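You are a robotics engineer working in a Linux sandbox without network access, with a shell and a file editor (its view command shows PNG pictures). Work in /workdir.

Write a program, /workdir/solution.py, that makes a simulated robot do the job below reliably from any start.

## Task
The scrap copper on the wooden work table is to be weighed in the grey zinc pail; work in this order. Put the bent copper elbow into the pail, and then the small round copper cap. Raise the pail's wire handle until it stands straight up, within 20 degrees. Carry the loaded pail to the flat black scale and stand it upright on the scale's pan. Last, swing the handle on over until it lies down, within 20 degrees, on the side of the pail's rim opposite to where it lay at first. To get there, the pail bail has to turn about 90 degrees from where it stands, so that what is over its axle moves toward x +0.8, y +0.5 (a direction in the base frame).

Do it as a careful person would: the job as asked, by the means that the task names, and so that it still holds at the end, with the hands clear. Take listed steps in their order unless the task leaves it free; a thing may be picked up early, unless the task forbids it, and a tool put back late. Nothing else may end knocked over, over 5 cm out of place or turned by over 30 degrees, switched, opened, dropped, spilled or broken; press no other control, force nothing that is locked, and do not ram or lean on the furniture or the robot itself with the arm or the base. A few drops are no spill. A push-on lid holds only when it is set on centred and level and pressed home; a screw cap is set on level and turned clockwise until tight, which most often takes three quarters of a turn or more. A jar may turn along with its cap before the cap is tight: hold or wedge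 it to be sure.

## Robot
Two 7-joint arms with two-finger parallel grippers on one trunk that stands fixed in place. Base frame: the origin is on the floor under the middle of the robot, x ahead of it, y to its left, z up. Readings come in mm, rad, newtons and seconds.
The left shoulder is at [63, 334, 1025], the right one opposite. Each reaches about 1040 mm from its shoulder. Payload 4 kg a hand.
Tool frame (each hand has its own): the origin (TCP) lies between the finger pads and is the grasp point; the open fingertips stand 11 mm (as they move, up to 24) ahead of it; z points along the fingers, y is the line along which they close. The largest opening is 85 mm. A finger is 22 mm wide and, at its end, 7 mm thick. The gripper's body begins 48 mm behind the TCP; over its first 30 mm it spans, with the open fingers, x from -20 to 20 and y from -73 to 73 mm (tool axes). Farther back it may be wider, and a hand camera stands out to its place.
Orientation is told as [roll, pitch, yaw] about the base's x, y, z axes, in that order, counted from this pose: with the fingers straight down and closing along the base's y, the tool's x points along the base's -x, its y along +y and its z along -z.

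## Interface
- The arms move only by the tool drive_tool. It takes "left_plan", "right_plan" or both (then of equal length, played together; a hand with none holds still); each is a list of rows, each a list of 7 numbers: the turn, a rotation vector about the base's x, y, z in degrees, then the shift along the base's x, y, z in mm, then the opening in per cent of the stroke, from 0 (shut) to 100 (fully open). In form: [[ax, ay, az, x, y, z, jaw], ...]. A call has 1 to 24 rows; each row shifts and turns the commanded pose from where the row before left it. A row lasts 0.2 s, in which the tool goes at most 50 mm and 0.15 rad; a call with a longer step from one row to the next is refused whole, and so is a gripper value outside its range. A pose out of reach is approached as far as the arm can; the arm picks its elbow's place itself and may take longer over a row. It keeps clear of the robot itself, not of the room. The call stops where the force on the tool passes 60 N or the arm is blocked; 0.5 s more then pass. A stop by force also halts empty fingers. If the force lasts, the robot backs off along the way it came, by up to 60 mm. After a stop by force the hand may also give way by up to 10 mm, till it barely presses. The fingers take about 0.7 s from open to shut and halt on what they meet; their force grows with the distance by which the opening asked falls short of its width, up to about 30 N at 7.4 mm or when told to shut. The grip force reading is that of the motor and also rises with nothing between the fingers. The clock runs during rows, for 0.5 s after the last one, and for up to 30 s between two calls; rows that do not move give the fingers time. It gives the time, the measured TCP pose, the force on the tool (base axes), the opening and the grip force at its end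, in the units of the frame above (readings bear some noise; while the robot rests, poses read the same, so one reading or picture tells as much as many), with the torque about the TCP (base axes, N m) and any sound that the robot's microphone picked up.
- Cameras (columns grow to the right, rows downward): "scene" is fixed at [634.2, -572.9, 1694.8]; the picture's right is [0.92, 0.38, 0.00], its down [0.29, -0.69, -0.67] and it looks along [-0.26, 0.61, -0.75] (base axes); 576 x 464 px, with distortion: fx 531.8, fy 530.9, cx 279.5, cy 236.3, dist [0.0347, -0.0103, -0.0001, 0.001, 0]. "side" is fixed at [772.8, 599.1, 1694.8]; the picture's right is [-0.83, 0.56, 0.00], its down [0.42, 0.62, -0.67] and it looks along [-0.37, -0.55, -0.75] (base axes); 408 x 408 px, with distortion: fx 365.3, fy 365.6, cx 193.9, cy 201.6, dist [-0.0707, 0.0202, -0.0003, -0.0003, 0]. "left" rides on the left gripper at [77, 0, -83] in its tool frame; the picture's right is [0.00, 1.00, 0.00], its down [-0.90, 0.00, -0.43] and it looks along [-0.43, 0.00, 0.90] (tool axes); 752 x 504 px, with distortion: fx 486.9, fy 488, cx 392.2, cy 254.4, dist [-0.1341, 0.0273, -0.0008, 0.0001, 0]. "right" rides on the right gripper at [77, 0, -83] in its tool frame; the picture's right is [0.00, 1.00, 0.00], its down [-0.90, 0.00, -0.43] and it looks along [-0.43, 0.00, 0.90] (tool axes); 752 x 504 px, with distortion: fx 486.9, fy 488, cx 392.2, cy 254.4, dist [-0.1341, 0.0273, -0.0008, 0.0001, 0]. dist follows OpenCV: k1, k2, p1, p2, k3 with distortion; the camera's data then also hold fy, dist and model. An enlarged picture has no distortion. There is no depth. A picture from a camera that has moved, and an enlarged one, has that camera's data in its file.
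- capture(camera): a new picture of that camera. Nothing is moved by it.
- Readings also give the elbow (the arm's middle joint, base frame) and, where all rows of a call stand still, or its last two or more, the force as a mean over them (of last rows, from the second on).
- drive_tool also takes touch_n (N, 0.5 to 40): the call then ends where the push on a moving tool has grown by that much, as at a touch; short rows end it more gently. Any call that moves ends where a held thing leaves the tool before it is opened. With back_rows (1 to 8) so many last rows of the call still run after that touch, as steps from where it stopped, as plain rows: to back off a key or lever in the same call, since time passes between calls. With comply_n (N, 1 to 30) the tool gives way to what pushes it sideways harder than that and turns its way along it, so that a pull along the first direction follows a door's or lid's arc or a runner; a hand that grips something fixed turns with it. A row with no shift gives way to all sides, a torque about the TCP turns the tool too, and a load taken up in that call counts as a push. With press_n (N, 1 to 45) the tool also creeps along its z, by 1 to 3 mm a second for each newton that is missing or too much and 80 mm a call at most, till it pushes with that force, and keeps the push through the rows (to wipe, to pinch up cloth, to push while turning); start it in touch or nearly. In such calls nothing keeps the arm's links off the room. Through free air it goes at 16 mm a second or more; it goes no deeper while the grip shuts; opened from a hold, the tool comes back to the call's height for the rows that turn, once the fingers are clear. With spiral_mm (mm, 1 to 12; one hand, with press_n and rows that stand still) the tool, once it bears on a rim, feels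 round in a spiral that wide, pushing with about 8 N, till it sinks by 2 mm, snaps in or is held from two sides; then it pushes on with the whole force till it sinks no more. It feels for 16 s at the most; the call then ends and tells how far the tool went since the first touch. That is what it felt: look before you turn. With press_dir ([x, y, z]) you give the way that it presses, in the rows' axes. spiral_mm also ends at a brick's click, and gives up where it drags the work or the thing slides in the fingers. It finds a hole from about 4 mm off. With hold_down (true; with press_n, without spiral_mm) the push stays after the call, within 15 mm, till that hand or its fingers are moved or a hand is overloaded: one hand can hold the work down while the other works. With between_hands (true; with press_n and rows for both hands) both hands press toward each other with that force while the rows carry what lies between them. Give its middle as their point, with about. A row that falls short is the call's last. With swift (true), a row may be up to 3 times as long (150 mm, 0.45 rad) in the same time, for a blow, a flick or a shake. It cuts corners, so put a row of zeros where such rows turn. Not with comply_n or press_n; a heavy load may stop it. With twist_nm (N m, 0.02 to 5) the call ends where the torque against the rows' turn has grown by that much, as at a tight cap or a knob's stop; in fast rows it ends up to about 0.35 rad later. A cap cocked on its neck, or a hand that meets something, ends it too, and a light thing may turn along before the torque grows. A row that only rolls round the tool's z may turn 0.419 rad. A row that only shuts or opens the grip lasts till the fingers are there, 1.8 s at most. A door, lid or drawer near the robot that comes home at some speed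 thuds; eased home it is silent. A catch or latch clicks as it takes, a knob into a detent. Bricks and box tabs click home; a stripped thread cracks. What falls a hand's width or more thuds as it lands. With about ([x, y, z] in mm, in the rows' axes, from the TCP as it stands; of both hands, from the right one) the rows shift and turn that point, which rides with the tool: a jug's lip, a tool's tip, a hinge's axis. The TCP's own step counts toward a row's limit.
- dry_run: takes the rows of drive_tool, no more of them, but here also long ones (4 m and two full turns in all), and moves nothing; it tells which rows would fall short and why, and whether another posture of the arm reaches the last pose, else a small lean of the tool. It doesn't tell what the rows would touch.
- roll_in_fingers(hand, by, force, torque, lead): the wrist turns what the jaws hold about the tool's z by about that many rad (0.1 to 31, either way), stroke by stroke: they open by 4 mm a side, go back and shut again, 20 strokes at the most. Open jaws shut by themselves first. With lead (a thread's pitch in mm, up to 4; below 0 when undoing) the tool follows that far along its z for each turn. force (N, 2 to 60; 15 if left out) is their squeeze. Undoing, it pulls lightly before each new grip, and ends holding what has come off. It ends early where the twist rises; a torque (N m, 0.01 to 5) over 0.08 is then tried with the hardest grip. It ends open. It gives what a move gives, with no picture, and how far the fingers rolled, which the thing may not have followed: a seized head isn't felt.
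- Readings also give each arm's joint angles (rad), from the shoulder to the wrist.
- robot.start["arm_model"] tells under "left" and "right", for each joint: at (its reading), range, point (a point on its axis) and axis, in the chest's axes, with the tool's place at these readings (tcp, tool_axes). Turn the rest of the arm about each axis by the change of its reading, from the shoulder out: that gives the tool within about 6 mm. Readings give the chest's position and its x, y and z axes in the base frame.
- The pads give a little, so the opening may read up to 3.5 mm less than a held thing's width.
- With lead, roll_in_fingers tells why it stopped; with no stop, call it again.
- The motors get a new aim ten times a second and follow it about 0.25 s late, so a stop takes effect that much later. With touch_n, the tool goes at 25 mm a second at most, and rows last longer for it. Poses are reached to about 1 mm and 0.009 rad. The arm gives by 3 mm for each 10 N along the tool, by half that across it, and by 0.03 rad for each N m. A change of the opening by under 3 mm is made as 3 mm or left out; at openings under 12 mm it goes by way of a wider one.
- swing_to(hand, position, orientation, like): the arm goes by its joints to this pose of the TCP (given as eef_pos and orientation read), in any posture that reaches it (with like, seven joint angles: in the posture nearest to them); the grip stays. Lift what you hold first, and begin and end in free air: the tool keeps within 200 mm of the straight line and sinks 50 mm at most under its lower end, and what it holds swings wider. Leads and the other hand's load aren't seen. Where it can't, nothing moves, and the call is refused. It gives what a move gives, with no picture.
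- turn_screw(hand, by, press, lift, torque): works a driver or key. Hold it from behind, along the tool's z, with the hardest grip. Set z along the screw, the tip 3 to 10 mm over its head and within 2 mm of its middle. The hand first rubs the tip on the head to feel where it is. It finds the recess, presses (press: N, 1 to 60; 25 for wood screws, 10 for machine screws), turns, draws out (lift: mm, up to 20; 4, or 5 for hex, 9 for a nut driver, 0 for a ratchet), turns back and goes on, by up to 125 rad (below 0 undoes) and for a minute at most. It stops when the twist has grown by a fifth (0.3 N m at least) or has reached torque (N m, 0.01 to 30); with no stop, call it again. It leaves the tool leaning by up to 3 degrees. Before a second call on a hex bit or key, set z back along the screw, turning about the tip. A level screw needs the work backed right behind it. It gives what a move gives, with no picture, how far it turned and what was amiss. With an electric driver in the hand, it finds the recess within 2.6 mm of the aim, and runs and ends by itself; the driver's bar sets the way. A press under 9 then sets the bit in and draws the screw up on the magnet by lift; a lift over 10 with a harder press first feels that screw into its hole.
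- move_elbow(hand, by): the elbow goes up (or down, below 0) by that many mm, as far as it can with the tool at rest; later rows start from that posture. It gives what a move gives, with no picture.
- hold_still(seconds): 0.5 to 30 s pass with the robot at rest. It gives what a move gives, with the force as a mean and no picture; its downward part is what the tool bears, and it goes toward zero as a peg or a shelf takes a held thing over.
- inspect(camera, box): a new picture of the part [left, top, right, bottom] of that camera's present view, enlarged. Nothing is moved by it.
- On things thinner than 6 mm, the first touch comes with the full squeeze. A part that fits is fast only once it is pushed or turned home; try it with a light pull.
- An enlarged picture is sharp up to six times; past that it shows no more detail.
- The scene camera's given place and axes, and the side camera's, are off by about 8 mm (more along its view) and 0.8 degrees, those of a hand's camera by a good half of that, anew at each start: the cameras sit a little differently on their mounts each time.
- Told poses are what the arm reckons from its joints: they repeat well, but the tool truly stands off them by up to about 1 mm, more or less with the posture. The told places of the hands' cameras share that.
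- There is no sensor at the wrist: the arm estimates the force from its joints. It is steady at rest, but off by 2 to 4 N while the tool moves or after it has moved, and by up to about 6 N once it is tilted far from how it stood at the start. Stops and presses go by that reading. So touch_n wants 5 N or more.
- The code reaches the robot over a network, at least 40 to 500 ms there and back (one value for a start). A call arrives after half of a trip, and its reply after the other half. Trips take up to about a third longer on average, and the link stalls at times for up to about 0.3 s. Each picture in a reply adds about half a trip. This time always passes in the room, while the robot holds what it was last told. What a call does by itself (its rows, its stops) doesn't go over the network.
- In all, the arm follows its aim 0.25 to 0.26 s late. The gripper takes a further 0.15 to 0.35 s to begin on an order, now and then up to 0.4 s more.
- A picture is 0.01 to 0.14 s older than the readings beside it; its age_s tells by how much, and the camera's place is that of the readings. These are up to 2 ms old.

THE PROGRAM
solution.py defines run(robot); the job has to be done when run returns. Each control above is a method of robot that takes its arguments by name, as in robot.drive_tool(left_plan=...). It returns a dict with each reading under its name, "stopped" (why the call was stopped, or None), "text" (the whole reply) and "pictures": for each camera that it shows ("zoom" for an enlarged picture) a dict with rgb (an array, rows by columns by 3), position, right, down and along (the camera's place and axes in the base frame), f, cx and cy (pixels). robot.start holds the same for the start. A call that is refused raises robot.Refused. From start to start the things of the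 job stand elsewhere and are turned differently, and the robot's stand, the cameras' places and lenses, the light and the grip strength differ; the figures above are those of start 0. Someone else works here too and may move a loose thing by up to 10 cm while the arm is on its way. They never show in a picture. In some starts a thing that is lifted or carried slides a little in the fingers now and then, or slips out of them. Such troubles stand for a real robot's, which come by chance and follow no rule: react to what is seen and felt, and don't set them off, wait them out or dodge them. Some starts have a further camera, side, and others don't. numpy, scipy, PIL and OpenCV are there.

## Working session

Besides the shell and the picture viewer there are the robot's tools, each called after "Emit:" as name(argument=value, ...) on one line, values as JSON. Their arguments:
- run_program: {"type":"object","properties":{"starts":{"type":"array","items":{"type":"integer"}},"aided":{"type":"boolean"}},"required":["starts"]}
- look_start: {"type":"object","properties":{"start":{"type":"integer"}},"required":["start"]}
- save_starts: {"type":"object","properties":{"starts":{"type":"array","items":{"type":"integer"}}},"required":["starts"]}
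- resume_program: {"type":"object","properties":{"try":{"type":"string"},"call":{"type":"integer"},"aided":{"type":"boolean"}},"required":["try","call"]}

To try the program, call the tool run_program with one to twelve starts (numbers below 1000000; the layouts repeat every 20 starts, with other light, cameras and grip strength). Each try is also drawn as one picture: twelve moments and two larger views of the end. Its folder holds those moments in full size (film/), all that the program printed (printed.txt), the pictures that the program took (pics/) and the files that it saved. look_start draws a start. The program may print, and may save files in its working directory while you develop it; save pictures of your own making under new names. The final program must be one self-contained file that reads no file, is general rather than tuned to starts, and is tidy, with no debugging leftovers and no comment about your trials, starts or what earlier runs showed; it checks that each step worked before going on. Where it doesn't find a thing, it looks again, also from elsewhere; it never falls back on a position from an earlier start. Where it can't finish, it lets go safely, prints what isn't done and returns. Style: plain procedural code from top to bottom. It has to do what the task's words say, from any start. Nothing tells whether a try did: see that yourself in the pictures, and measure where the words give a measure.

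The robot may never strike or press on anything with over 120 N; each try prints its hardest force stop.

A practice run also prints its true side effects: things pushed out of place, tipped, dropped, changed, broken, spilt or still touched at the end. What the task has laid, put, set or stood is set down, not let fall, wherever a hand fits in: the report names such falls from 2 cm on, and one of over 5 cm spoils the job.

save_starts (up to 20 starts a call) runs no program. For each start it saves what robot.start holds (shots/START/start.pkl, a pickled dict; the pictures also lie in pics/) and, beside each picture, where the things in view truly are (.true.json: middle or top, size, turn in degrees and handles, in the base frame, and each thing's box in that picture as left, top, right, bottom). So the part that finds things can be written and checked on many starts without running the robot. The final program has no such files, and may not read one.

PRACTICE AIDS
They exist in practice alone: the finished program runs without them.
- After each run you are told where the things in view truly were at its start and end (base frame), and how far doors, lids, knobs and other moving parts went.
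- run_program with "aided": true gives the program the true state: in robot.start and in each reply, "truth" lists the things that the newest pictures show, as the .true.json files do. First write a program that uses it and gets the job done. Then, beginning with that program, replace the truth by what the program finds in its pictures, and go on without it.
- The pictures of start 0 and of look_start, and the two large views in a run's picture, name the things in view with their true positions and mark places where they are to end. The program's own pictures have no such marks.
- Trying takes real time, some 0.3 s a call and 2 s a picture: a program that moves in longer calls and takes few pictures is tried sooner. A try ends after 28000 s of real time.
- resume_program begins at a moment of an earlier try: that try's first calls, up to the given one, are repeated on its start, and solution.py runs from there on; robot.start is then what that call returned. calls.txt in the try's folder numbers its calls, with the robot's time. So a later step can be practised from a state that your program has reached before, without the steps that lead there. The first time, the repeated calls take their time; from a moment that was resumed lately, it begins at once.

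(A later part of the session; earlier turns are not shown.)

Emit:
run_program(starts=[101,102,108,110,111,112,114,116,117,119])

```text
start 101: the program ran to its end; ended at 215 s after 109 calls; force stops 0; side effects: none; picture: runs/029_start101/film.png
truly, at the start (base frame, mm): copper elbow middle [552.0, 270.0, 869.0], turned -124.0 degrees; zinc pail middle [565.0, -264.0, 930.0], turned 13.0 degrees; pipe cap middle [564.0, 152.0, 867.0], turned -45.0 degrees; pail bail middle [551.0, -205.0, 986.0], turned to -0.0 degrees (shut 0.0, open 180.0); kitchen scale pan top [638.0, 20.0, 878.0], turned -90.0 degrees; kitchen scale tare button middle [534.0, -35.0, 879.0], slid to -0.0 (shut 0.0, open 2.0); kitchen scale middle [620.0, 20.0, 869.0], turned -90.0 degrees; thread tape middle [510.0, 330.0, 867.0], turned 6.0 degrees
truly, at the end (base frame, mm): copper elbow middle [658.0, 46.0, 891.0], turned -119.0 degrees; zinc pail middle [641.0, 18.0, 948.0], turned 13.0 degrees; pipe cap middle [660.0, -5.0, 889.0], turned -129.0 degrees; pail bail middle [655.0, -41.0, 1004.0], turned to 180.0 degrees (shut 0.0, open 180.0); kitchen scale pan top [638.0, 20.0, 878.0], turned -90.0 degrees; spin dryer lid middle [780.0, 420.0, 1207.0], turned to -0.0 degrees (shut 0.0, open 95.0); main water valve middle [826.0, -400.0, 1160.0], turned to 90.0 degrees (shut 0.0, open 90.0); filter flush valve middle [826.0, -204.0, 1210.0], turned to 0.0 degrees (shut 0.0, open 90.0); spin button middle [631.0, 380.0, 948.0], slid to -0.0 (shut 0.0, open 3.0)
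truly, parts that move: pail bail turns from 0 (shut) to 180 (open) degrees: -0 at the start, -0 to 180 on the way, 180 at the end; kitchen scale tare button slides from 0 (shut) to 2 (open) mm: -0 at the start, -0 to -0 on the way, -0 at the end; spin dryer lid turns from 0 (shut) to 95 (open) degrees: -0 at the start, -0 to -0 on the way, -0 at the end; spin button slides from 0 (shut) to 3 (open) mm: -0 at the start, -0 to -0 on the way, -0 at the end; filter flush valve turns from 0 (shut) to 90 (open) degrees: 0 at the start, 0 to 0 on the way, 0 at the end; main water valve turns from 0 (shut) to 90 (open) degrees: 90 at the start, 90 to 90 on the way, 90 at the end; pump motor fan turns from 0 (shut) to 360 (open) degrees: 0 at the start, 0 to 0 on the way, 0 at the end; tester switch slides from 0 (shut) to 12 (open) mm: 0 at the start, 0 to 0 on the way, 0 at the end
Done: the copper is in the pail on the scale, and the handle is laid over.

start 102: the program ran to its end; ended at 237 s after 106 calls; force stops 0; side effects: none; picture: runs/029_start102/film.png
truly, at the start (base frame, mm): copper elbow middle [465.0, 161.0, 869.0], turned 161.0 degrees; zinc pail middle [579.0, -203.0, 930.0], turned 7.0 degrees; pipe cap middle [452.0, 230.0, 867.0], turned 65.0 degrees; pail bail middle [572.0, -143.0, 986.0], turned to -0.0 degrees (shut 0.0, open 180.0); kitchen scale pan top [638.0, 20.0, 878.0], turned -90.0 degrees; kitchen scale tare button middle [534.0, -35.0, 879.0], slid to -0.0 (shut 0.0, open 2.0); kitchen scale middle [620.0, 20.0, 869.0], turned -90.0 degrees; thread tape middle [510.0, 330.0, 867.0], turned 6.0 degrees
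truly, at the end (base frame, mm): copper elbow middle [649.0, 52.0, 891.0], turned -109.0 degrees; zinc pail middle [640.0, 23.0, 948.0], turned 7.0 degrees; pipe cap middle [662.0, 0.0, 889.0], turned -11.0 degrees; pail bail middle [648.0, -37.0, 1004.0], turned to 180.0 degrees (shut 0.0, open 180.0); kitchen scale pan top [638.0, 20.0, 878.0], turned -90.0 degrees; spin dryer lid middle [780.0, 420.0, 1207.0], turned to -0.0 degrees (shut 0.0, open 95.0); filter flush valve middle [826.0, -204.0, 1210.0], turned to 0.0 degrees (shut 0.0, open 90.0); spin button middle [631.0, 380.0, 948.0], slid to -0.0 (shut 0.0, open 3.0)
truly, parts that move: pail bail turns from 0 (shut) to 180 (open) degrees: -0 at the start, -0 to 180 on the way, 180 at the end; kitchen scale tare button slides from 0 (shut) to 2 (open) mm: -0 at the start, -0 to -0 on the way, -0 at the end; spin dryer lid turns from 0 (shut) to 95 (open) degrees: -0 at the start, -0 to -0 on the way, -0 at the end; spin button slides from 0 (shut) to 3 (open) mm: -0 at the start, -0 to -0 on the way, -0 at the end; filter flush valve turns from 0 (shut) to 90 (open) degrees: 0 at the start, 0 to 0 on the way, 0 at the end; tester switch slides from 0 (shut) to 12 (open) mm: 0 at the start, 0 to 0 on the way, 0 at the end; pump motor fan turns from 0 (shut) to 360 (open) degrees: 0 at the start, 0 to 0 on the way, 0 at the end; main water valve turns from 0 (shut) to 90 (open) degrees: 90 at the start, 90 to 90 on the way, 90 at the end
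Done: the copper is in the pail on the scale, and the handle is laid over.

start 108: the program ran to its end; ended at 230 s after 108 calls; force stops 0; side effects: none; picture: runs/029_start108/film.png
truly, at the start (base frame, mm): copper elbow middle [646.0, 250.0, 869.0], turned -163.0 degrees; zinc pail middle [586.0, -248.0, 930.0], turned 178.0 degrees; pipe cap middle [642.0, 166.0, 867.0], turned 88.0 degrees; pail bail middle [584.0, -309.0, 986.0], turned to -0.0 degrees (shut 0.0, open 180.0); kitchen scale pan top [688.0, -30.0, 878.0], turned -90.0 degrees; kitchen scale tare button middle [584.0, -85.0, 879.0], slid to -0.0 (shut 0.0, open 2.0); spin button middle [681.0, 330.0, 948.0], slid to -0.0 (shut 0.0, open 3.0); spin dryer lid middle [830.0, 370.0, 1207.0], turned to -0.0 degrees (shut 0.0, open 95.0)
truly, at the end (base frame, mm): copper elbow middle [706.0, 0.0, 891.0], turned -120.0 degrees; zinc pail middle [690.0, -30.0, 948.0], turned 178.0 degrees; pipe cap middle [711.0, -57.0, 889.0], turned 5.0 degrees; pail bail middle [691.0, 30.0, 1004.0], turned to 180.0 degrees (shut 0.0, open 180.0); kitchen scale pan top [688.0, -30.0, 878.0], turned -90.0 degrees; spin dryer lid middle [830.0, 370.0, 1207.0], turned to -0.0 degrees (shut 0.0, open 95.0); filter flush valve middle [876.0, -254.0, 1210.0], turned to 0.0 degrees (shut 0.0, open 90.0); main water valve middle [876.0, -450.0, 1160.0], turned to 90.0 degrees (shut 0.0, open 90.0)
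truly, parts that move: pail bail turns from 0 (shut) to 180 (open) degrees: -0 at the start, -0 to 180 on the way, 180 at the end; kitchen scale tare button slides from 0 (shut) to 2 (open) mm: -0 at the start, -0 to -0 on the way, -0 at the end; spin button slides from 0 (shut) to 3 (open) mm: -0 at the start, -0 to -0 on the way, -0 at the end; spin dryer lid turns from 0 (shut) to 95 (open) degrees: -0 at the start, -0 to -0 on the way, -0 at the end; filter flush valve turns from 0 (shut) to 90 (open) degrees: 0 at the start, 0 to 0 on the way, 0 at the end; main water valve turns from 0 (shut) to 90 (open) degrees: 90 at the start, 90 to 90 on the way, 90 at the end; pump motor fan turns from 0 (shut) to 360 (open) degrees: 0 at the start, 0 to 0 on the way, 0 at the end; tester switch slides from 0 (shut) to 12 (open) mm: 0 at the start, 0 to 0 on the way, 0 at the end
Done: the copper is in the pail on the scale, and the handle is laid over.

start 110: the program ran to its end; ended at 222 s after 105 calls; force stops 0; side effects: none; picture: runs/029_start110/film.png
truly, at the start (base frame, mm): copper elbow middle [478.0, 53.0, 869.0], turned -2.0 degrees; zinc pail middle [688.0, -173.0, 930.0], turned -3.0 degrees; pipe cap middle [600.0, 272.0, 867.0], turned -160.0 degrees; pail bail middle [691.0, -112.0, 986.0], turned to -0.0 degrees (shut 0.0, open 180.0); kitchen scale pan top [638.0, 20.0, 878.0], turned -90.0 degrees; kitchen scale tare button middle [534.0, -35.0, 879.0], slid to -0.0 (shut 0.0, open 2.0); kitchen scale middle [620.0, 20.0, 869.0], turned -90.0 degrees; thread tape middle [510.0, 330.0, 867.0], turned 6.0 degrees
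truly, at the end (base frame, mm): copper elbow middle [644.0, 40.0, 891.0], turned 73.0 degrees; zinc pail middle [639.0, 20.0, 948.0], turned -2.0 degrees; pipe cap middle [659.0, -1.0, 889.0], turned 109.0 degrees; pail bail middle [637.0, -41.0, 1004.0], turned to 180.0 degrees (shut 0.0, open 180.0); spin dryer lid middle [780.0, 420.0, 1207.0], turned to -0.0 degrees (shut 0.0, open 95.0); main water valve middle [826.0, -400.0, 1160.0], turned to 90.0 degrees (shut 0.0, open 90.0); filter flush valve middle [826.0, -204.0, 1210.0], turned to 0.0 degrees (shut 0.0, open 90.0); spin button middle [631.0, 380.0, 948.0], slid to -0.0 (shut 0.0, open 3.0)
truly, parts that move: pail bail turns from 0 (shut) to 180 (open) degrees: -0 at the start, -0 to 180 on the way, 180 at the end; kitchen scale tare button slides from 0 (shut) to 2 (open) mm: -0 at the start, -0 to -0 on the way, -0 at the end; spin dryer lid turns from 0 (shut) to 95 (open) degrees: -0 at the start, -0 to -0 on the way, -0 at the end; spin button slides from 0 (shut) to 3 (open) mm: -0 at the start, -0 to -0 on the way, -0 at the end; filter flush valve turns from 0 (shut) to 90 (open) degrees: 0 at the start, 0 to 0 on the way, 0 at the end; main water valve turns from 0 (shut) to 90 (open) degrees: 90 at the start, 90 to 90 on the way, 90 at the end; tester switch slides from 0 (shut) to 12 (open) mm: 0 at the start, 0 to 0 on the way, 0 at the end; pump motor fan turns from 0 (shut) to 360 (open) degrees: 0 at the start, 0 to 0 on the way, 0 at the end
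Done: the copper is in the pail on the scale, and the handle is laid over.

start 111: the program ran to its end; ended at 256 s after 109 calls; force stops 0; side effects: none; picture: runs/029_start111/film.png
truly, at the start (base frame, mm): copper elbow middle [634.0, 309.0, 869.0], turned -47.0 degrees; zinc pail middle [751.0, -158.0, 930.0], turned -49.0 degrees; pipe cap middle [599.0, 198.0, 867.0], turned -152.0 degrees; pail bail middle [797.0, -118.0, 986.0], turned to -0.0 degrees (shut 0.0, open 180.0); kitchen scale pan top [688.0, 70.0, 878.0], turned -90.0 degrees; kitchen scale tare button middle [584.0, 15.0, 879.0], slid to -0.0 (shut 0.0, open 2.0); kitchen scale middle [670.0, 70.0, 869.0], turned -90.0 degrees
truly, at the end (base frame, mm): copper elbow middle [715.0, 97.0, 891.0], turned -44.0 degrees; zinc pail middle [691.0, 72.0, 948.0], turned -48.0 degrees; pipe cap middle [734.0, 69.0, 889.0], turned 164.0 degrees; pail bail middle [646.0, 31.0, 1004.0], turned to 180.0 degrees (shut 0.0, open 180.0); kitchen scale pan top [688.0, 70.0, 878.0], turned -90.0 degrees; spin dryer lid middle [830.0, 470.0, 1207.0], turned to -0.0 degrees (shut 0.0, open 95.0); main water valve middle [876.0, -350.0, 1160.0], turned to 90.0 degrees (shut 0.0, open 90.0); filter flush valve middle [876.0, -154.0, 1210.0], turned to 0.0 degrees (shut 0.0, open 90.0)
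truly, parts that move: pail bail turns from 0 (shut) to 180 (open) degrees: -0 at the start, -0 to 180 on the way, 180 at the end; kitchen scale tare button slides from 0 (shut) to 2 (open) mm: -0 at the start, -0 to -0 on the way, -0 at the end; spin dryer lid turns from 0 (shut) to 95 (open) degrees: -0 at the start, -0 to -0 on the way, -0 at the end; main water valve turns from 0 (shut) to 90 (open) degrees: 90 at the start, 90 to 90 on the way, 90 at the end; filter flush valve turns from 0 (shut) to 90 (open) degrees: 0 at the start, 0 to 0 on the way, 0 at the end; spin button slides from 0 (shut) to 3 (open) mm: -0 at the start, -0 to -0 on the way, -0 at the end; tester switch slides from 0 (shut) to 12 (open) mm: 0 at the start, 0 to 0 on the way, 0 at the end; pump motor fan turns from 0 (shut) to 360 (open) degrees: 0 at the start, 0 to 0 on the way, 0 at the end
Done: the copper is in the pail on the scale, and the handle is laid over.

start 112: the program ran to its end; ended at 253 s after 108 calls; force stops 0; side effects: none; picture: runs/029_start112/film.png
truly, at the start (base frame, mm): copper elbow middle [513.0, 259.0, 869.0], turned 118.0 degrees; zinc pail middle [611.0, -220.0, 930.0], turned -21.0 degrees; pipe cap middle [564.0, 244.0, 867.0], turned 119.0 degrees; pail bail middle [633.0, -163.0, 986.0], turned to -0.0 degrees (shut 0.0, open 180.0); kitchen scale pan top [638.0, 20.0, 878.0], turned -90.0 degrees; kitchen scale tare button middle [534.0, -35.0, 879.0], slid to -0.0 (shut 0.0, open 2.0); thread tape middle [510.0, 330.0, 867.0], turned 6.0 degrees; kitchen scale middle [620.0, 20.0, 869.0], turned -90.0 degrees
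truly, at the end (base frame, mm): copper elbow middle [647.0, 42.0, 891.0], turned 164.0 degrees; zinc pail middle [638.0, 21.0, 948.0], turned -21.0 degrees; pipe cap middle [657.0, 0.0, 889.0], turned 28.0 degrees; pail bail middle [616.0, -36.0, 1004.0], turned to 180.0 degrees (shut 0.0, open 180.0); kitchen scale pan top [638.0, 20.0, 878.0], turned -90.0 degrees; spin dryer lid middle [780.0, 420.0, 1207.0], turned to -0.0 degrees (shut 0.0, open 95.0); main water valve middle [826.0, -400.0, 1160.0], turned to 90.0 degrees (shut 0.0, open 90.0); filter flush valve middle [826.0, -204.0, 1210.0], turned to 0.0 degrees (shut 0.0, open 90.0); spin button middle [631.0, 380.0, 948.0], slid to -0.0 (shut 0.0, open 3.0)
truly, parts that move: pail bail turns from 0 (shut) to 180 (open) degrees: -0 at the start, -0 to 180 on the way, 180 at the end; kitchen scale tare button slides from 0 (shut) to 2 (open) mm: -0 at the start, -0 to -0 on the way, -0 at the end; spin dryer lid turns from 0 (shut) to 95 (open) degrees: -0 at the start, -0 to -0 on the way, -0 at the end; spin button slides from 0 (shut) to 3 (open) mm: -0 at the start, -0 to -0 on the way, -0 at the end; filter flush valve turns from 0 (shut) to 90 (open) degrees: 0 at the start, 0 to 0 on the way, 0 at the end; main water valve turns from 0 (shut) to 90 (open) degrees: 90 at the start, 90 to 90 on the way, 90 at the end; pump motor fan turns from 0 (shut) to 360 (open) degrees: 0 at the start, 0 to 0 on the way, 0 at the end; tester switch slides from 0 (shut) to 12 (open) mm: 0 at the start, 0 to 0 on the way, 0 at the end
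Done: the copper is in the pail on the scale, and the handle is laid over.

start 114: the program ran to its end; ended at 213 s after 108 calls; force stops 0; side effects: none; picture: runs/029_start114/film.png
truly, at the start (base frame, mm): copper elbow middle [526.0, 129.0, 869.0], turned 68.0 degrees; zinc pail middle [529.0, -255.0, 930.0], turned -103.0 degrees; pipe cap middle [458.0, 230.0, 867.0], turned -54.0 degrees; pail bail middle [589.0, -268.0, 986.0], turned to -0.0 degrees (shut 0.0, open 180.0); kitchen scale pan top [638.0, -30.0, 878.0], turned -90.0 degrees; kitchen scale tare button middle [534.0, -85.0, 879.0], slid to -0.0 (shut 0.0, open 2.0); thread tape middle [510.0, 280.0, 867.0], turned 6.0 degrees; kitchen scale middle [620.0, -30.0, 869.0], turned -90.0 degrees
truly, at the end (base frame, mm): copper elbow middle [648.0, -13.0, 891.0], turned 164.0 degrees; zinc pail middle [640.0, -31.0, 948.0], turned -103.0 degrees; pipe cap middle [661.0, -57.0, 889.0], turned -107.0 degrees; pail bail middle [580.0, -17.0, 1004.0], turned to 180.0 degrees (shut 0.0, open 180.0); kitchen scale pan top [638.0, -30.0, 878.0], turned -90.0 degrees; spin dryer lid middle [779.0, 370.0, 1207.0], turned to -0.0 degrees (shut 0.0, open 95.0); main water valve middle [826.0, -450.0, 1160.0], turned to 90.0 degrees (shut 0.0, open 90.0); spin button middle [630.0, 330.0, 948.0], slid to -0.0 (shut 0.0, open 3.0)
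truly, parts that move: pail bail turns from 0 (shut) to 180 (open) degrees: -0 at the start, -0 to 180 on the way, 180 at the end; kitchen scale tare button slides from 0 (shut) to 2 (open) mm: -0 at the start, -0 to -0 on the way, -0 at the end; spin dryer lid turns from 0 (shut) to 95 (open) degrees: -0 at the start, -0 to -0 on the way, -0 at the end; main water valve turns from 0 (shut) to 90 (open) degrees: 90 at the start, 90 to 90 on the way, 90 at the end; spin button slides from 0 (shut) to 3 (open) mm: -0 at the start, -0 to -0 on the way, -0 at the end; pump motor fan turns from 0 (shut) to 360 (open) degrees: 0 at the start, 0 to 0 on the way, 0 at the end; filter flush valve turns from 0 (shut) to 90 (open) degrees: 0 at the start, 0 to 0 on the way, 0 at the end; elbows drawer slides from 0 (shut) to 110 (open) mm: 0 at the start, 0 to 0 on the way, 0 at the end
Done: the copper is in the pail on the scale, and the handle is laid over.

start 116: the program ran to its end; ended at 261 s after 127 calls; force stops 0; side effects: none; picture: runs/029_start116/film.png
truly, at the start (base frame, mm): copper elbow middle [600.0, 471.0, 869.0], turned -96.0 degrees; zinc pail middle [621.0, -151.0, 930.0], turned -154.0 degrees; pipe cap middle [464.0, 218.0, 867.0], turned 27.0 degrees; pail bail middle [648.0, -206.0, 986.0], turned to -0.0 degrees (shut 0.0, open 180.0); kitchen scale pan top [638.0, 70.0, 878.0], turned -90.0 degrees; kitchen scale tare button middle [534.0, 15.0, 879.0], slid to -0.0 (shut 0.0, open 2.0); kitchen scale middle [620.0, 70.0, 869.0], turned -90.0 degrees; thread tape middle [510.0, 380.0, 867.0], turned 6.0 degrees
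truly, at the end (base frame, mm): copper elbow middle [646.0, 101.0, 891.0], turned -6.0 degrees; zinc pail middle [643.0, 68.0, 948.0], turned -154.0 degrees; pipe cap middle [677.0, 56.0, 889.0], turned 10.0 degrees; pail bail middle [616.0, 123.0, 1004.0], turned to 180.0 degrees (shut 0.0, open 180.0); kitchen scale pan top [638.0, 70.0, 878.0], turned -90.0 degrees; spin dryer lid middle [780.0, 470.0, 1207.0], turned to -0.0 degrees (shut 0.0, open 95.0); main water valve middle [826.0, -350.0, 1160.0], turned to 90.0 degrees (shut 0.0, open 90.0); filter flush valve middle [826.0, -154.0, 1210.0], turned to 0.0 degrees (shut 0.0, open 90.0); spin button middle [631.0, 430.0, 948.0], slid to -0.0 (shut 0.0, open 3.0)
truly, parts that move: pail bail turns from 0 (shut) to 180 (open) degrees: -0 at the start, -0 to 180 on the way, 180 at the end; kitchen scale tare button slides from 0 (shut) to 2 (open) mm: -0 at the start, -0 to -0 on the way, -0 at the end; spin dryer lid turns from 0 (shut) to 95 (open) degrees: -0 at the start, -0 to -0 on the way, -0 at the end; spin button slides from 0 (shut) to 3 (open) mm: -0 at the start, -0 to -0 on the way, -0 at the end; filter flush valve turns from 0 (shut) to 90 (open) degrees: 0 at the start, 0 to 0 on the way, 0 at the end; main water valve turns from 0 (shut) to 90 (open) degrees: 90 at the start, 90 to 90 on the way, 90 at the end; dehumidifier switch turns from 0 (shut) to 50 (open) degrees: -0 at the start, -0 to -0 on the way, -0 at the end; tester switch slides from 0 (shut) to 12 (open) mm: 0 at the start, 0 to 0 on the way, 0 at the end
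Done: the copper is in the pail on the scale, and the handle is laid over.

start 117: the program ran to its end; ended at 215 s after 105 calls; force stops 0; side effects: none; picture: runs/029_start117/film.png
truly, at the start (base frame, mm): copper elbow middle [633.0, 155.0, 869.0], turned 41.0 degrees; zinc pail middle [588.0, -249.0, 930.0], turned 63.0 degrees; pipe cap middle [593.0, 411.0, 867.0], turned 68.0 degrees; pail bail middle [534.0, -222.0, 986.0], turned to -0.0 degrees (shut 0.0, open 180.0); kitchen scale pan top [688.0, 20.0, 878.0], turned -90.0 degrees; kitchen scale tare button middle [584.0, -35.0, 879.0], slid to -0.0 (shut 0.0, open 2.0); kitchen scale middle [670.0, 20.0, 869.0], turned -90.0 degrees
truly, at the end (base frame, mm): copper elbow middle [698.0, 42.0, 891.0], turned 67.0 degrees; zinc pail middle [691.0, 19.0, 948.0], turned 63.0 degrees; pipe cap middle [712.0, -4.0, 889.0], turned -28.0 degrees; pail bail middle [746.0, -8.0, 1004.0], turned to 180.0 degrees (shut 0.0, open 180.0); kitchen scale pan top [688.0, 20.0, 878.0], turned -90.0 degrees; spin dryer lid middle [830.0, 420.0, 1207.0], turned to -0.0 degrees (shut 0.0, open 95.0); main water valve middle [876.0, -400.0, 1160.0], turned to 90.0 degrees (shut 0.0, open 90.0); filter flush valve middle [876.0, -204.0, 1210.0], turned to 0.0 degrees (shut 0.0, open 90.0); spin button middle [681.0, 380.0, 948.0], slid to -0.0 (shut 0.0, open 3.0)
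truly, parts that move: pail bail turns from 0 (shut) to 180 (open) degrees: -0 at the start, -0 to 180 on the way, 180 at the end; kitchen scale tare button slides from 0 (shut) to 2 (open) mm: -0 at the start, -0 to -0 on the way, -0 at the end; spin dryer lid turns from 0 (shut) to 95 (open) degrees: -0 at the start, -0 to -0 on the way, -0 at the end; main water valve turns from 0 (shut) to 90 (open) degrees: 90 at the start, 90 to 90 on the way, 90 at the end; filter flush valve turns from 0 (shut) to 90 (open) degrees: 0 at the start, 0 to 0 on the way, 0 at the end; spin button slides from 0 (shut) to 3 (open) mm: -0 at the start, -0 to -0 on the way, -0 at the end; pump motor fan turns from 0 (shut) to 360 (open) degrees: 0 at the start, 0 to 0 on the way, 0 at the end; tester switch slides from 0 (shut) to 12 (open) mm: 0 at the start, 0 to 0 on the way, 0 at the end
Done: the copper is in the pail on the scale, and the handle is laid over.

start 119: the program ran to its end; ended at 229 s after 108 calls; force stops 0; side effects: none; picture: runs/029_start119/film.png
truly, at the start (base frame, mm): copper elbow middle [514.0, 201.0, 869.0], turned 96.0 degrees; zinc pail middle [570.0, -194.0, 930.0], turned 32.0 degrees; pipe cap middle [594.0, 245.0, 867.0], turned 53.0 degrees; pail bail middle [538.0, -143.0, 986.0], turned to -0.0 degrees (shut 0.0, open 180.0); kitchen scale pan top [638.0, 70.0, 878.0], turned -90.0 degrees; kitchen scale tare button middle [534.0, 15.0, 879.0], slid to -0.0 (shut 0.0, open 2.0); kitchen scale middle [620.0, 70.0, 869.0], turned -90.0 degrees
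truly, at the end (base frame, mm): copper elbow middle [649.0, 95.0, 891.0], turned 172.0 degrees; zinc pail middle [642.0, 72.0, 948.0], turned 32.0 degrees; pipe cap middle [661.0, 51.0, 889.0], turned -36.0 degrees; pail bail middle [674.0, 20.0, 1004.0], turned to 180.0 degrees (shut 0.0, open 180.0); kitchen scale pan top [638.0, 70.0, 878.0], turned -90.0 degrees; spin dryer lid middle [780.0, 470.0, 1207.0], turned to -0.0 degrees (shut 0.0, open 95.0); main water valve middle [826.0, -350.0, 1160.0], turned to 90.0 degrees (shut 0.0, open 90.0); filter flush valve middle [826.0, -154.0, 1210.0], turned to 0.0 degrees (shut 0.0, open 90.0); spin button middle [631.0, 430.0, 948.0], slid to -0.0 (shut 0.0, open 3.0)
truly, parts that move: pail bail turns from 0 (shut) to 180 (open) degrees: -0 at the start, -0 to 180 on the way, 180 at the end; kitchen scale tare button slides from 0 (shut) to 2 (open) mm: -0 at the start, -0 to -0 on the way, -0 at the end; spin dryer lid turns from 0 (shut) to 95 (open) degrees: -0 at the start, -0 to -0 on the way, -0 at the end; spin button slides from 0 (shut) to 3 (open) mm: -0 at the start, -0 to -0 on the way, -0 at the end; filter flush valve turns from 0 (shut) to 90 (open) degrees: 0 at the start, 0 to 0 on the way, 0 at the end; main water valve turns from 0 (shut) to 90 (open) degrees: 90 at the start, 90 to 90 on the way, 90 at the end; pump motor fan turns from 0 (shut) to 360 (open) degrees: 0 at the start, 0 to 0 on the way, 0 at the end; tester switch slides from 0 (shut) to 12 (open) mm: 0 at the start, 0 to 0 on the way, 0 at the end
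Done: the copper is in the pail on the scale, and the handle is laid over.
```

View /workdir/runs/029_start116/film.png

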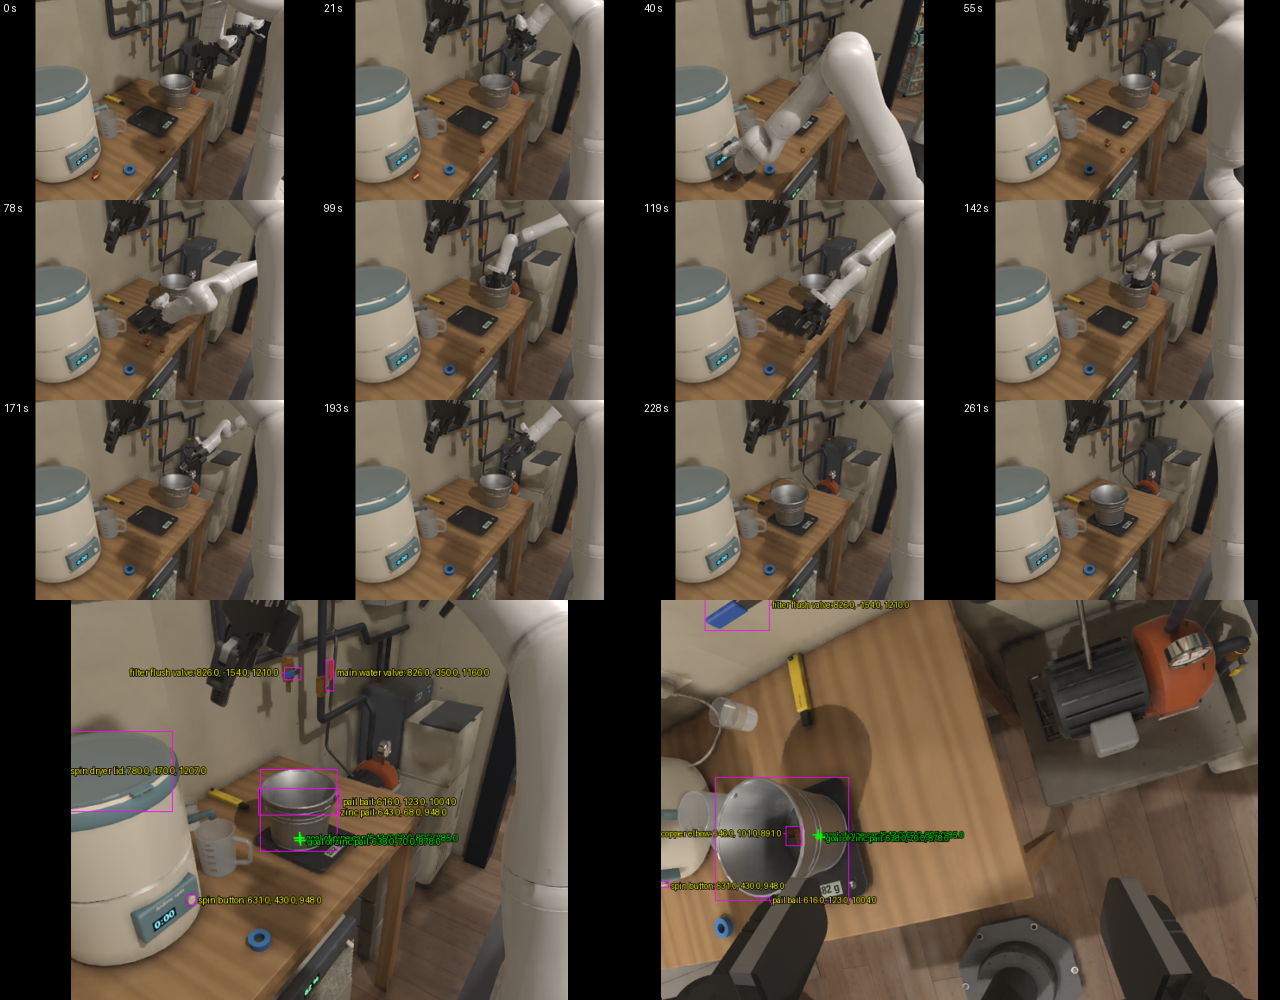

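View /workdir/runs/029_start111/film.png

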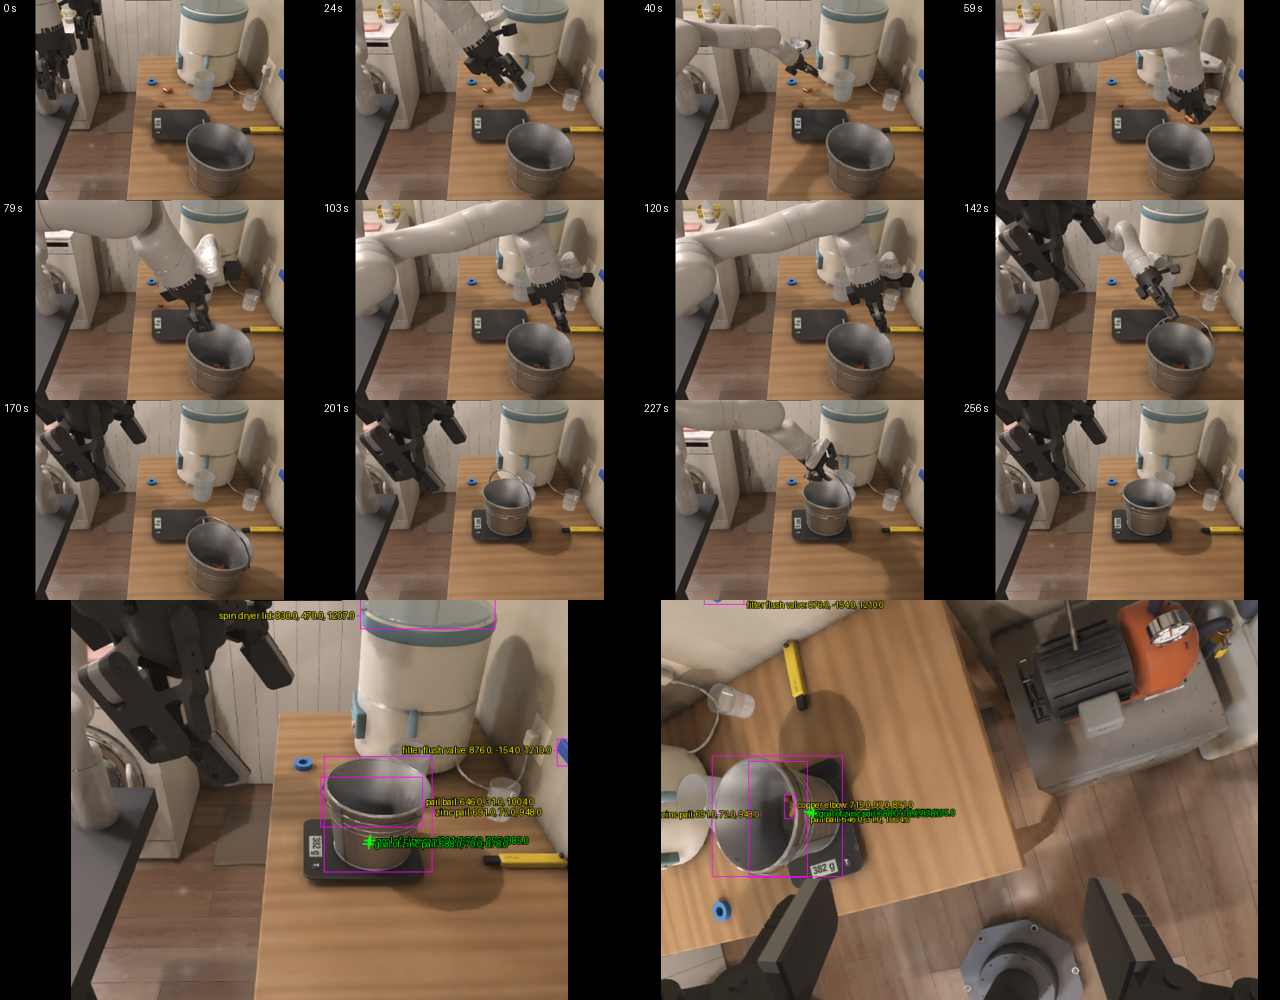

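```bash
cd /workdir && md5sum solution.py && sed -n 1,420p solution.py
```

```text
992bb4f1342d55c3a7b872a1a156da3d  solution.py
"""Weighs the scrap copper: elbow and cap into the pail, handle up, pail onto the scale, handle over.

Everything is found with the hands' cameras. Lengths are in mm and angles in degrees, in the base frame.
A pose is a pair: the TCP's place and a matrix with the tool's axes as its columns. The bail is the pail's wire handle.
"""

from contextlib import suppress
from itertools import product

import cv2
import numpy as np
from scipy.ndimage import map_coordinates
from scipy.optimize import least_squares
from scipy.spatial.transform import Rotation


# Poses and plain moves

UP = np.array([0.0, 0.0, 1.0])
HANDS = ("left", "right")
TOOL_AT_ZERO = np.diag([-1.0, 1.0, -1.0])
STROKE = 85.0
ROW_TURN = 0.13
WRIST_BACK = 309.5
CAMERA_AT = np.array([77.0, 0.0, -82.6])
CAMERA_AXES = np.array([[0.0, 1.0, 0.0], [-0.9026, 0.0, -0.4304], [-0.4304, 0.0, 0.9026]]).T

state = {}


class Trouble(Exception):
    """The job cannot be carried on."""


def unit(v):
    return np.asarray(v, float) / np.linalg.norm(v)


def level(azimuth):
    """The horizontal unit vector with this azimuth in degrees."""
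    return np.array([np.cos(np.radians(azimuth)), np.sin(np.radians(azimuth)), 0.0])


def azimuth_of(v):
    return float(np.degrees(np.arctan2(v[1], v[0])))


def wrap(angle):
    return (angle + 180.0) % 360.0 - 180.0


def turn_about(axis, angle):
    return Rotation.from_euler(axis, angle, degrees=True).as_matrix()


def tool_axes(azimuth, tilt):
    """Fingers leaning from straight down toward the azimuth, with the camera on top."""
    z = level(azimuth) * np.sin(np.radians(tilt)) - UP * np.cos(np.radians(tilt))
    x = level(azimuth) * np.cos(np.radians(tilt)) + UP * np.sin(np.radians(tilt))
    return np.column_stack([x, np.cross(z, x), z])


def note(reply):
    state["readings"].update(reply)
    return reply


def pose_of(hand):
    readings = state["readings"]
    axes = Rotation.from_euler("xyz", readings[hand + "_orientation"]).as_matrix() @ TOOL_AT_ZERO
    return np.array(readings[hand + "_eef_pos"], float), axes


def wrist_of(pose):
    return pose[0] - WRIST_BACK * pose[1][:, 2]


def other(hand):
    return HANDS[1 - HANDS.index(hand)]


def bearing(hand, point):
    """Azimuth from the hand's shoulder to the point."""
    return azimuth_of(point - state["shoulder"][hand])


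def difference(start, end):
    """The turn (a rotation vector) and the shift that lead from one pose to another."""
    return Rotation.from_matrix(end[1] @ start[1].T).as_rotvec(), end[0] - start[0]


def jaw_of(hand):
    """The opening that is asked of the hand, in per cent of the stroke."""
    return float(min(100.0 * state["opening"][hand] / STROKE, 100.0))


def row_between(hand, start, end):
    spin, shift = difference(start, end)
    return [*np.degrees(spin).tolist(), *shift.tolist(), jaw_of(hand)]


def move(robot, hand, poses, step=40.0, **options):
    """Drives through the poses with the opening as it is asked; tells whether the last one was reached with no stop."""
    path = [pose_of(hand)]
    for pose in poses:
        (place, axes), (spin, shift) = path[-1], difference(path[-1], pose)
        count = max(1, np.ceil(np.linalg.norm(shift) / step), np.ceil(np.linalg.norm(spin) / ROW_TURN))
        path += [(place + share * shift, Rotation.from_rotvec(share * spin).as_matrix() @ axes)
                 for share in np.arange(1, count + 1) / count]
    for part in np.array_split(np.arange(1, len(path)), np.ceil((len(path) - 1) / 24)):
        rows = [row_between(hand, path[k - 1], path[k]) for k in part]
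        stopped = note(robot.drive_tool(**{hand + "_plan": rows}, **options))["stopped"]
        spin, shift = difference(pose_of(hand), path[part[-1]])
        if stopped or np.linalg.norm(shift) > 8.0 or np.linalg.norm(spin) > 0.06:
            return False
    return True


def can_follow(robot, hand, poses):
    rows = [row_between(hand, start, end) for start, end in zip([pose_of(hand)] + poses, poses)]
    return "fall short" not in robot.dry_run(**{hand + "_plan": rows})["text"]


def set_opening(robot, hand, opening):
    """Moves the fingers alone and gives the opening that they come to."""
    state["opening"][hand] = opening
    return note(robot.drive_tool(**{hand + "_plan": [[0.0] * 6 + [jaw_of(hand)]]}))[hand + "_grip_width"]


# The hands' cameras

def view_of(picture, mount, tool):
    """A hand camera's picture with the camera's place worked out from the tool's pose and the mount's error."""
    return dict(picture, tool=tool, eye=tool[0] + tool[1] @ (CAMERA_AT + mount[:3]),
                axes=tool[1] @ Rotation.from_rotvec(mount[3:]).as_matrix() @ CAMERA_AXES)


def look(robot, hand):
    picture = robot.capture(camera=hand)["pictures"][hand]
    return dict(view_of(picture, state["mount"][hand], pose_of(hand)), opening=state["readings"][hand + "_grip_width"])


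def project(view, points):
    """Pixels of base-frame points; those far outside the lens's field go far off the picture."""
    local = (points - view["eye"]) @ view["axes"]
    depth = np.maximum(local[..., 2], 1.0)
    x, y = local[..., 0] / depth, local[..., 1] / depth
    k1, k2, p1, p2, k3 = view["dist"]
    r2 = np.minimum(x * x + y * y, 1.5)
    gain = 1 + r2 * (k1 + r2 * (k2 + r2 * k3))
    xc, yc = np.clip(x, -1.3, 1.3), np.clip(y, -1.3, 1.3)
    u = x * gain + 2 * p1 * xc * yc + p2 * (r2 + 2 * xc * xc)
    v = y * gain + p1 * (r2 + 2 * yc * yc) + 2 * p2 * xc * yc
    return np.stack([view["f"] * u + view["cx"], view["fy"] * v + view["cy"]], -1)


def sample(image, pixels):
    return map_coordinates(image, [pixels[..., 1], pixels[..., 0]], order=1, mode="nearest")


def grey_of(view):
    return cv2.GaussianBlur(view["rgb"].astype(np.float32).mean(2), (0, 0), 0.9)


def across(view, points, tangents, outward):
    """Pixels of points on edges, and the edges' normals in the picture on the side of outward."""
    pixels = project(view, points)
    along = project(view, points + 0.1 * tangents) - pixels
    normals = np.stack([-along[:, 1], along[:, 0]], 1) / (np.linalg.norm(along, axis=1)[:, None] + 1e-12)
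    side = np.sum(normals * (project(view, points + 0.1 * outward) - pixels), 1)
    return pixels, normals * np.where(side < 0, -1.0, 1.0)[:, None]


def peaks(response, offsets):
    """Place and height of the highest point of each row, between the samples."""
    rows = np.arange(len(response))
    best = np.clip(response.argmax(1), 1, len(offsets) - 2)
    before, top, after = response[rows, best - 1], response[rows, best], response[rows, best + 1]
    between = np.clip(0.5 * (before - after) / np.minimum(before - 2 * top + after, -1e-9), -1, 1)
    return offsets[best] + between * (offsets[1] - offsets[0]), top


def pad_edges():
    """Edges of the open finger pads in the tool frame: point, tangent, brighter side, whether that side is sure."""
    edges = []
    for s in (-1, 1):
        edges += [([11, s * 44.03, z], [0, 0, 1], [0, s, 0], 1) for z in np.linspace(-23, 3, 10)]
        edges += [([11, s * 49.09, z], [0, 0, 1], [0, -s, 0], 1) for z in np.linspace(-23, -4, 10)]
        edges += [([11, s * y, -26.65], [0, 1, 0], [0, 0, 1], 1) for y in np.linspace(45.2, 48.2, 4)]
        edges += [([9.3, s * y, 9.76], [0, 1, 0], [0, 0, -1], 0) for y in np.linspace(43.6, 48.4, 6)]
        edges += [([x, s * 42.6, 11], [1, 0, 0], [0, 0, 1], 0) for x in np.linspace(-4, 4, 6)]
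        edges += [([-11.07, s * 42.6, z], [0, 0, 1], [-1, 0, 0], 0) for z in np.linspace(-20, 3, 10)]
    return [np.array(column, float) for column in zip(*edges)]


def find_mount(pictures):
    """Error of a camera's mount (shift, rotation vector) from pictures of the open fingers, and the share of edges that fit."""
    tool = (np.zeros(3), np.eye(3))
    points, tangents, brighter, sure = pad_edges()
    greys = [grey_of(picture) for picture in pictures]
    told = view_of(pictures[0], np.zeros(6), tool)
    span, depth = np.arange(-11.0, 11.1), np.arange(-18.0, 18.1, 1.5)
    shifts = np.stack(np.meshgrid(span, span, depth), -1).reshape(-1, 3) @ CAMERA_AXES.T
    sides = [project(told, (points + s * brighter)[::2] - shifts[:, None]) for s in (0.9, -0.9)]
    score = 0
    for grey in greys:
        contrast = sample(np.log(grey + 10), sides[0]) - sample(np.log(grey + 10), sides[1])
        score = score + np.clip(np.where(sure[::2], contrast, np.abs(contrast)), -0.3, 0.3).mean(1)
    mount = np.r_[shifts[score.argmax()], 0, 0, 0]
    for reach in (5, 3, 2):
        pixels, normals = across(view_of(pictures[0], mount, tool), points, tangents, brighter)
        offsets = np.arange(-reach, reach + 0.01, 0.25)
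        line = pixels[:, None] + offsets[:, None] * normals[:, None]
        steps = [sample(g, line + 0.7 * normals[:, None]) - sample(g, line - 0.7 * normals[:, None]) for g in greys]
        found, strength = peaks(np.mean([np.where(sure[:, None], s, np.abs(s)) for s in steps], 0), offsets)
        weight = np.clip(strength / 8, 0, 1) ** 2 * (pixels[:, 1] < len(greys[0]) - 4)

        def misses(guess):
            return np.sum((project(view_of(pictures[0], guess, tool), points) - pixels) * normals, 1) - found

        mount = least_squares(lambda m: np.r_[weight * misses(m) / 0.4, m[:3] / 4, m[3:] / 0.006], mount,
                              loss="cauchy", x_scale=[1, 1, 1, 0.01, 0.01, 0.01]).x
    return mount, float(np.mean((np.abs(misses(mount)) < 0.7) & (strength > 2)))


def calibrate(robot, hand):
    """Finds the error of the camera's mount. If the fingers show badly, it rolls them before other backgrounds."""
    (place, axes), pictures = pose_of(hand), [robot.start["pictures"][hand]]
    for roll in (50.0, -50.0, 0.0):
        pictures.append(robot.capture(camera=hand)["pictures"][hand])
        state["mount"][hand], share = find_mount(pictures)
        if share > 0.55:
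            break
        move(robot, hand, [(place, axes @ turn_about("z", roll))])
    move(robot, hand, [(place, axes)])


# Shapes of the hand, the arm and the pail

PAIL_HEIGHT = 140.0
PAIL_RADII = (67.0, 88.0)
PAIL_FLOOR = 3.5
RIM_RADIUS, RIM_HEIGHT, RIM_TUBE = 92.5, 138.5, 2.0
AXLE_HEIGHT = 126.0
BAIL_RADIUS, WIRE_RADIUS = 97.0, 2.2
BAIL_CORNERS = np.arange(-90.0, 90.1, 22.5)


def tip_ahead(opening):
    """How far the fingertips stand ahead of the TCP."""
    return 24.0 - 13.0 * (max(opening - 10.0, 0.0) / 75.0) ** 2


def hand_boxes(opening):
    """The hand as rounded boxes in the tool frame: lower corners, upper corners, rounding. The fingers come first."""
    half, tip, link = opening / 2, tip_ahead(opening), 61.0 + 0.15 * opening
    sides = [(11, half, half + 7, tip - 38, tip),
             (8, half + 7, half + 13, tip - 38, tip - 6),
             (15, half, half + 30, tip - 58, tip - 40),
             (15, half, (half + 30 + link) / 2, tip - 72, tip - 56),
             (15, 0, link, tip - 104, tip - 72)]
    boxes = [[-x, min(s * a, s * b), z0, x, max(s * a, s * b), z1, 0] for x, a, b, z0, z1 in sides for s in (-1, 1)]
    boxes += [[-20, -40, -100, 20, 40, -48, 0], [-54, -17, -122, -30, 17, -84, 0],
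              [64, -14, -110, 87, 14, -85, 0], [37, -14, -124, 97, 14, -100, 0], [37, -46, -165, 80, 46, -135, 0],
              [0, 0, -150, 0, 0, -122, 39], [0, 0, -330, 0, 0, -180, 48]]
    boxes = np.array(boxes, float)
    return boxes[:, :3], boxes[:, 3:6], boxes[:, 6]


def clearance(pose, opening, points, skip=0):
    """Least distance from the points to the hand, leaving out its first boxes."""
    low, high, rounding = (part[skip:] for part in hand_boxes(opening))
    local = ((points - pose[0]) @ pose[1])[:, None]
    beyond = np.maximum(low - local, local - high)
    distances = np.linalg.norm(np.maximum(beyond, 0), axis=2) + np.minimum(beyond.max(2), 0) - rounding
    return float(np.min(distances, initial=100.0))


def extent(pose, opening, direction):
    """How far the hand reaches along a direction of the base frame."""
    low, high, rounding = hand_boxes(opening)
    local = direction @ pose[1]
    return float(pose[0] @ direction + np.max(np.maximum(low * local, high * local).sum(1) + rounding))


def strain(hand, pose):
    """How near a pose lies to the limits of the arm with its elbow up: 0 is easy, 1 is at a limit."""
    upper, fore = 421.0, 314.0
    to_wrist = wrist_of(pose) - state["shoulder"][hand]
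    to_other_arm = np.linalg.norm((wrist_of(pose) - state["shoulder"][other(hand)])[:2] - [60.0, 0.0])
    distance = np.linalg.norm(to_wrist)
    line = to_wrist / distance
    lift = unit(UP - line * line[2])
    near = np.clip((upper ** 2 + distance ** 2 - fore ** 2) / (2 * distance), -upper, upper)
    forearm = unit(to_wrist - near * line - np.sqrt(upper ** 2 - near ** 2) * lift)
    bend = np.degrees(np.arccos(np.clip(forearm @ pose[1][:, 2], -1, 1)))
    return max(0.0, (distance - 620) / 105, (350 - distance) / 90, (bend - 85) / 27,
               (abs(roll_of(hand, pose)) - 100) / 55, (210 - to_other_arm) / 70)


def ring(radius, height, count):
    angles = np.linspace(0, 2 * np.pi, count, endpoint=False)
    return np.stack([radius * np.cos(angles), radius * np.sin(angles), np.full(count, height)], 1)


def pail_at(foot, up, side, angle):
    """A pail: the middle of its bottom, its axes (x toward the side from which the bail's angle counts), and that angle."""
    x = unit(level(side) - up * (level(side) @ up))
    return {"foot": foot, "axes": np.column_stack([x, np.cross(up, x), up]), "side": side, "angle": angle}


def from_other_side(pail):
    return pail_at(pail["foot"], pail["axes"][:, 2], wrap(pail["side"] + 180.0), 180.0 - pail["angle"])


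def upright(pail):
    return pail["axes"][2, 2] > np.cos(np.radians(3.0))


def on_pail(pail, points):
    return pail["foot"] + points @ pail["axes"].T


def wall_points(pail, lowest=0.0):
    heights = np.arange(PAIL_HEIGHT, lowest - 1, -14.0)
    return on_pail(pail, np.vstack([ring(np.interp(height, (0, PAIL_HEIGHT), PAIL_RADII), height, 60) for height in heights]))


def wire_points(pail, angle, along):
    """Points and tangents of the bail, turned up by angle, at places along it (degrees from its middle)."""
    out = np.array([np.cos(np.radians(angle)), 0.0, np.sin(np.radians(angle))])

    def at(places):
        a, b = (np.interp(places, BAIL_CORNERS, f(np.radians(BAIL_CORNERS))) for f in (np.cos, np.sin))
        return on_pail(pail, UP * AXLE_HEIGHT + BAIL_RADIUS * (np.multiply.outer(a, out) + np.multiply.outer(b, [0, 1, 0])))

    tangents = at(along + 2.0) - at(along - 2.0)
    return at(along), tangents / np.linalg.norm(tangents, axis=-1, keepdims=True)


# Travel over the table

USUAL_TABLE_HEIGHT = 860.0
OVER_RIM, OVER_BAIL = 195.0, 265.0
LONGEST_REACH, NEAREST_WRIST = 715.0, 270.0
PLAIN_POSTURE = [0.0, 0.15, 0.0, 0.9, 0.0, 1.5, 0.0]


def upright_frame(hand, place, z):
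    """Tool axes with this z and no roll of the wrist: the camera lies on the outer side, in the plane of the arm."""
    x = unit(np.cross(z, level(bearing(hand, place - WRIST_BACK * z) + 90.0)))
    return np.column_stack([x, np.cross(z, x), z])


def roll_of(hand, pose):
    return azimuth_of(pose[1][:, 0] @ upright_frame(hand, pose[0], pose[1][:, 2]))


def blend(hand, start, end):
    """Poses from one to the other along which the wrist rolls the way that stays inside its range."""
    rolls = roll_of(hand, start), roll_of(hand, end)
    count = int(abs(rolls[1] - rolls[0]) // 60) + 1
    poses = []
    for share in np.arange(1, count) / count:
        place = start[0] + share * (end[0] - start[0])
        z = unit(start[1][:, 2] + share * (end[1][:, 2] - start[1][:, 2]))
        poses.append((place, upright_frame(hand, place, z) @ turn_about("z", np.interp(share, (0, 1), rolls))))
    return poses + [end]


def shifted(pose, shift):
    return pose[0] + shift, pose[1]


def raised(hand, pose, height):
    """The pose drawn up till the whole hand is that high over the table, and back toward its shoulder the more it leans."""
    rise = max(state["table"] + height + extent(pose, STROKE, -UP), 0.0)
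    away = level(bearing(hand, wrist_of(pose)))
    back = -away * max(pose[1][:, 2] @ away, 0.0) * rise / (1.0 - pose[1][2, 2])
    pose = shifted(pose, UP * rise + back * np.clip((wrist_of(pose)[0] - NEAREST_WRIST) / max(-back[0], 1.0), 0, 1))
    to_wrist = wrist_of(pose) - state["shoulder"][hand]
    too_far = np.linalg.norm(to_wrist[:2]) - np.sqrt(max(LONGEST_REACH ** 2 - to_wrist[2] ** 2, 0.0))
    return shifted(pose, -level(azimuth_of(to_wrist)) * max(too_far, 0.0))


def way_over(hand, end, height=OVER_BAIL):
    """Poses that lead up, across at that height over the table or above it, and down to the end."""
    start = raised(hand, pose_of(hand), height)
    return [start] + [raised(hand, pose, height) for pose in blend(hand, start, raised(hand, end, height))] + [end]


def camera_pose(hand, eye, target):
    """The pose in which the hand's camera stands at eye and has the target a little above the middle of its picture."""
    axes = upright_frame(hand, eye, unit(target - eye)) @ turn_about("y", 22.0)
    return eye - axes @ CAMERA_AT, axes


def rest_pose(hand):
    """High and out of the other arm's way, with the camera on the hand's half of the table."""
    shoulder = state["shoulder"][hand]
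    outward = np.sign(shoulder[1])
    return camera_pose(hand, shoulder + [490.0, 65.0 * outward, 450.0], shoulder + [590.0, -95.0 * outward, -165.0])


def rest(robot, hands=HANDS):
    """Takes the hands to their rest poses, with the arms in the plain posture and empty fingers open."""
    for hand in hands:
        place, axes = rest_pose(hand)
        if np.linalg.norm(pose_of(hand)[0] - place) > 10.0:
            there = move(robot, hand, way_over(hand, (place, axes)))
            if not there or np.abs(np.subtract(state["readings"][hand + "_joint angles"], PLAIN_POSTURE)).max() > 0.9:
                orientation = Rotation.from_matrix(axes @ TOOL_AT_ZERO).as_euler("xyz").tolist()
                with suppress(robot.Refused):
                    note(robot.swing_to(hand=hand, position=place.tolist(), orientation=orientation, like=PLAIN_POSTURE))
        if state["opening"][hand] < STROKE and not holding(hand):
            set_opening(robot, hand, STROKE)


def go(robot, hand, end, height=OVER_BAIL):
    """Takes the hand to a pose, once the other one is out of the way; tells whether it got there."""
```

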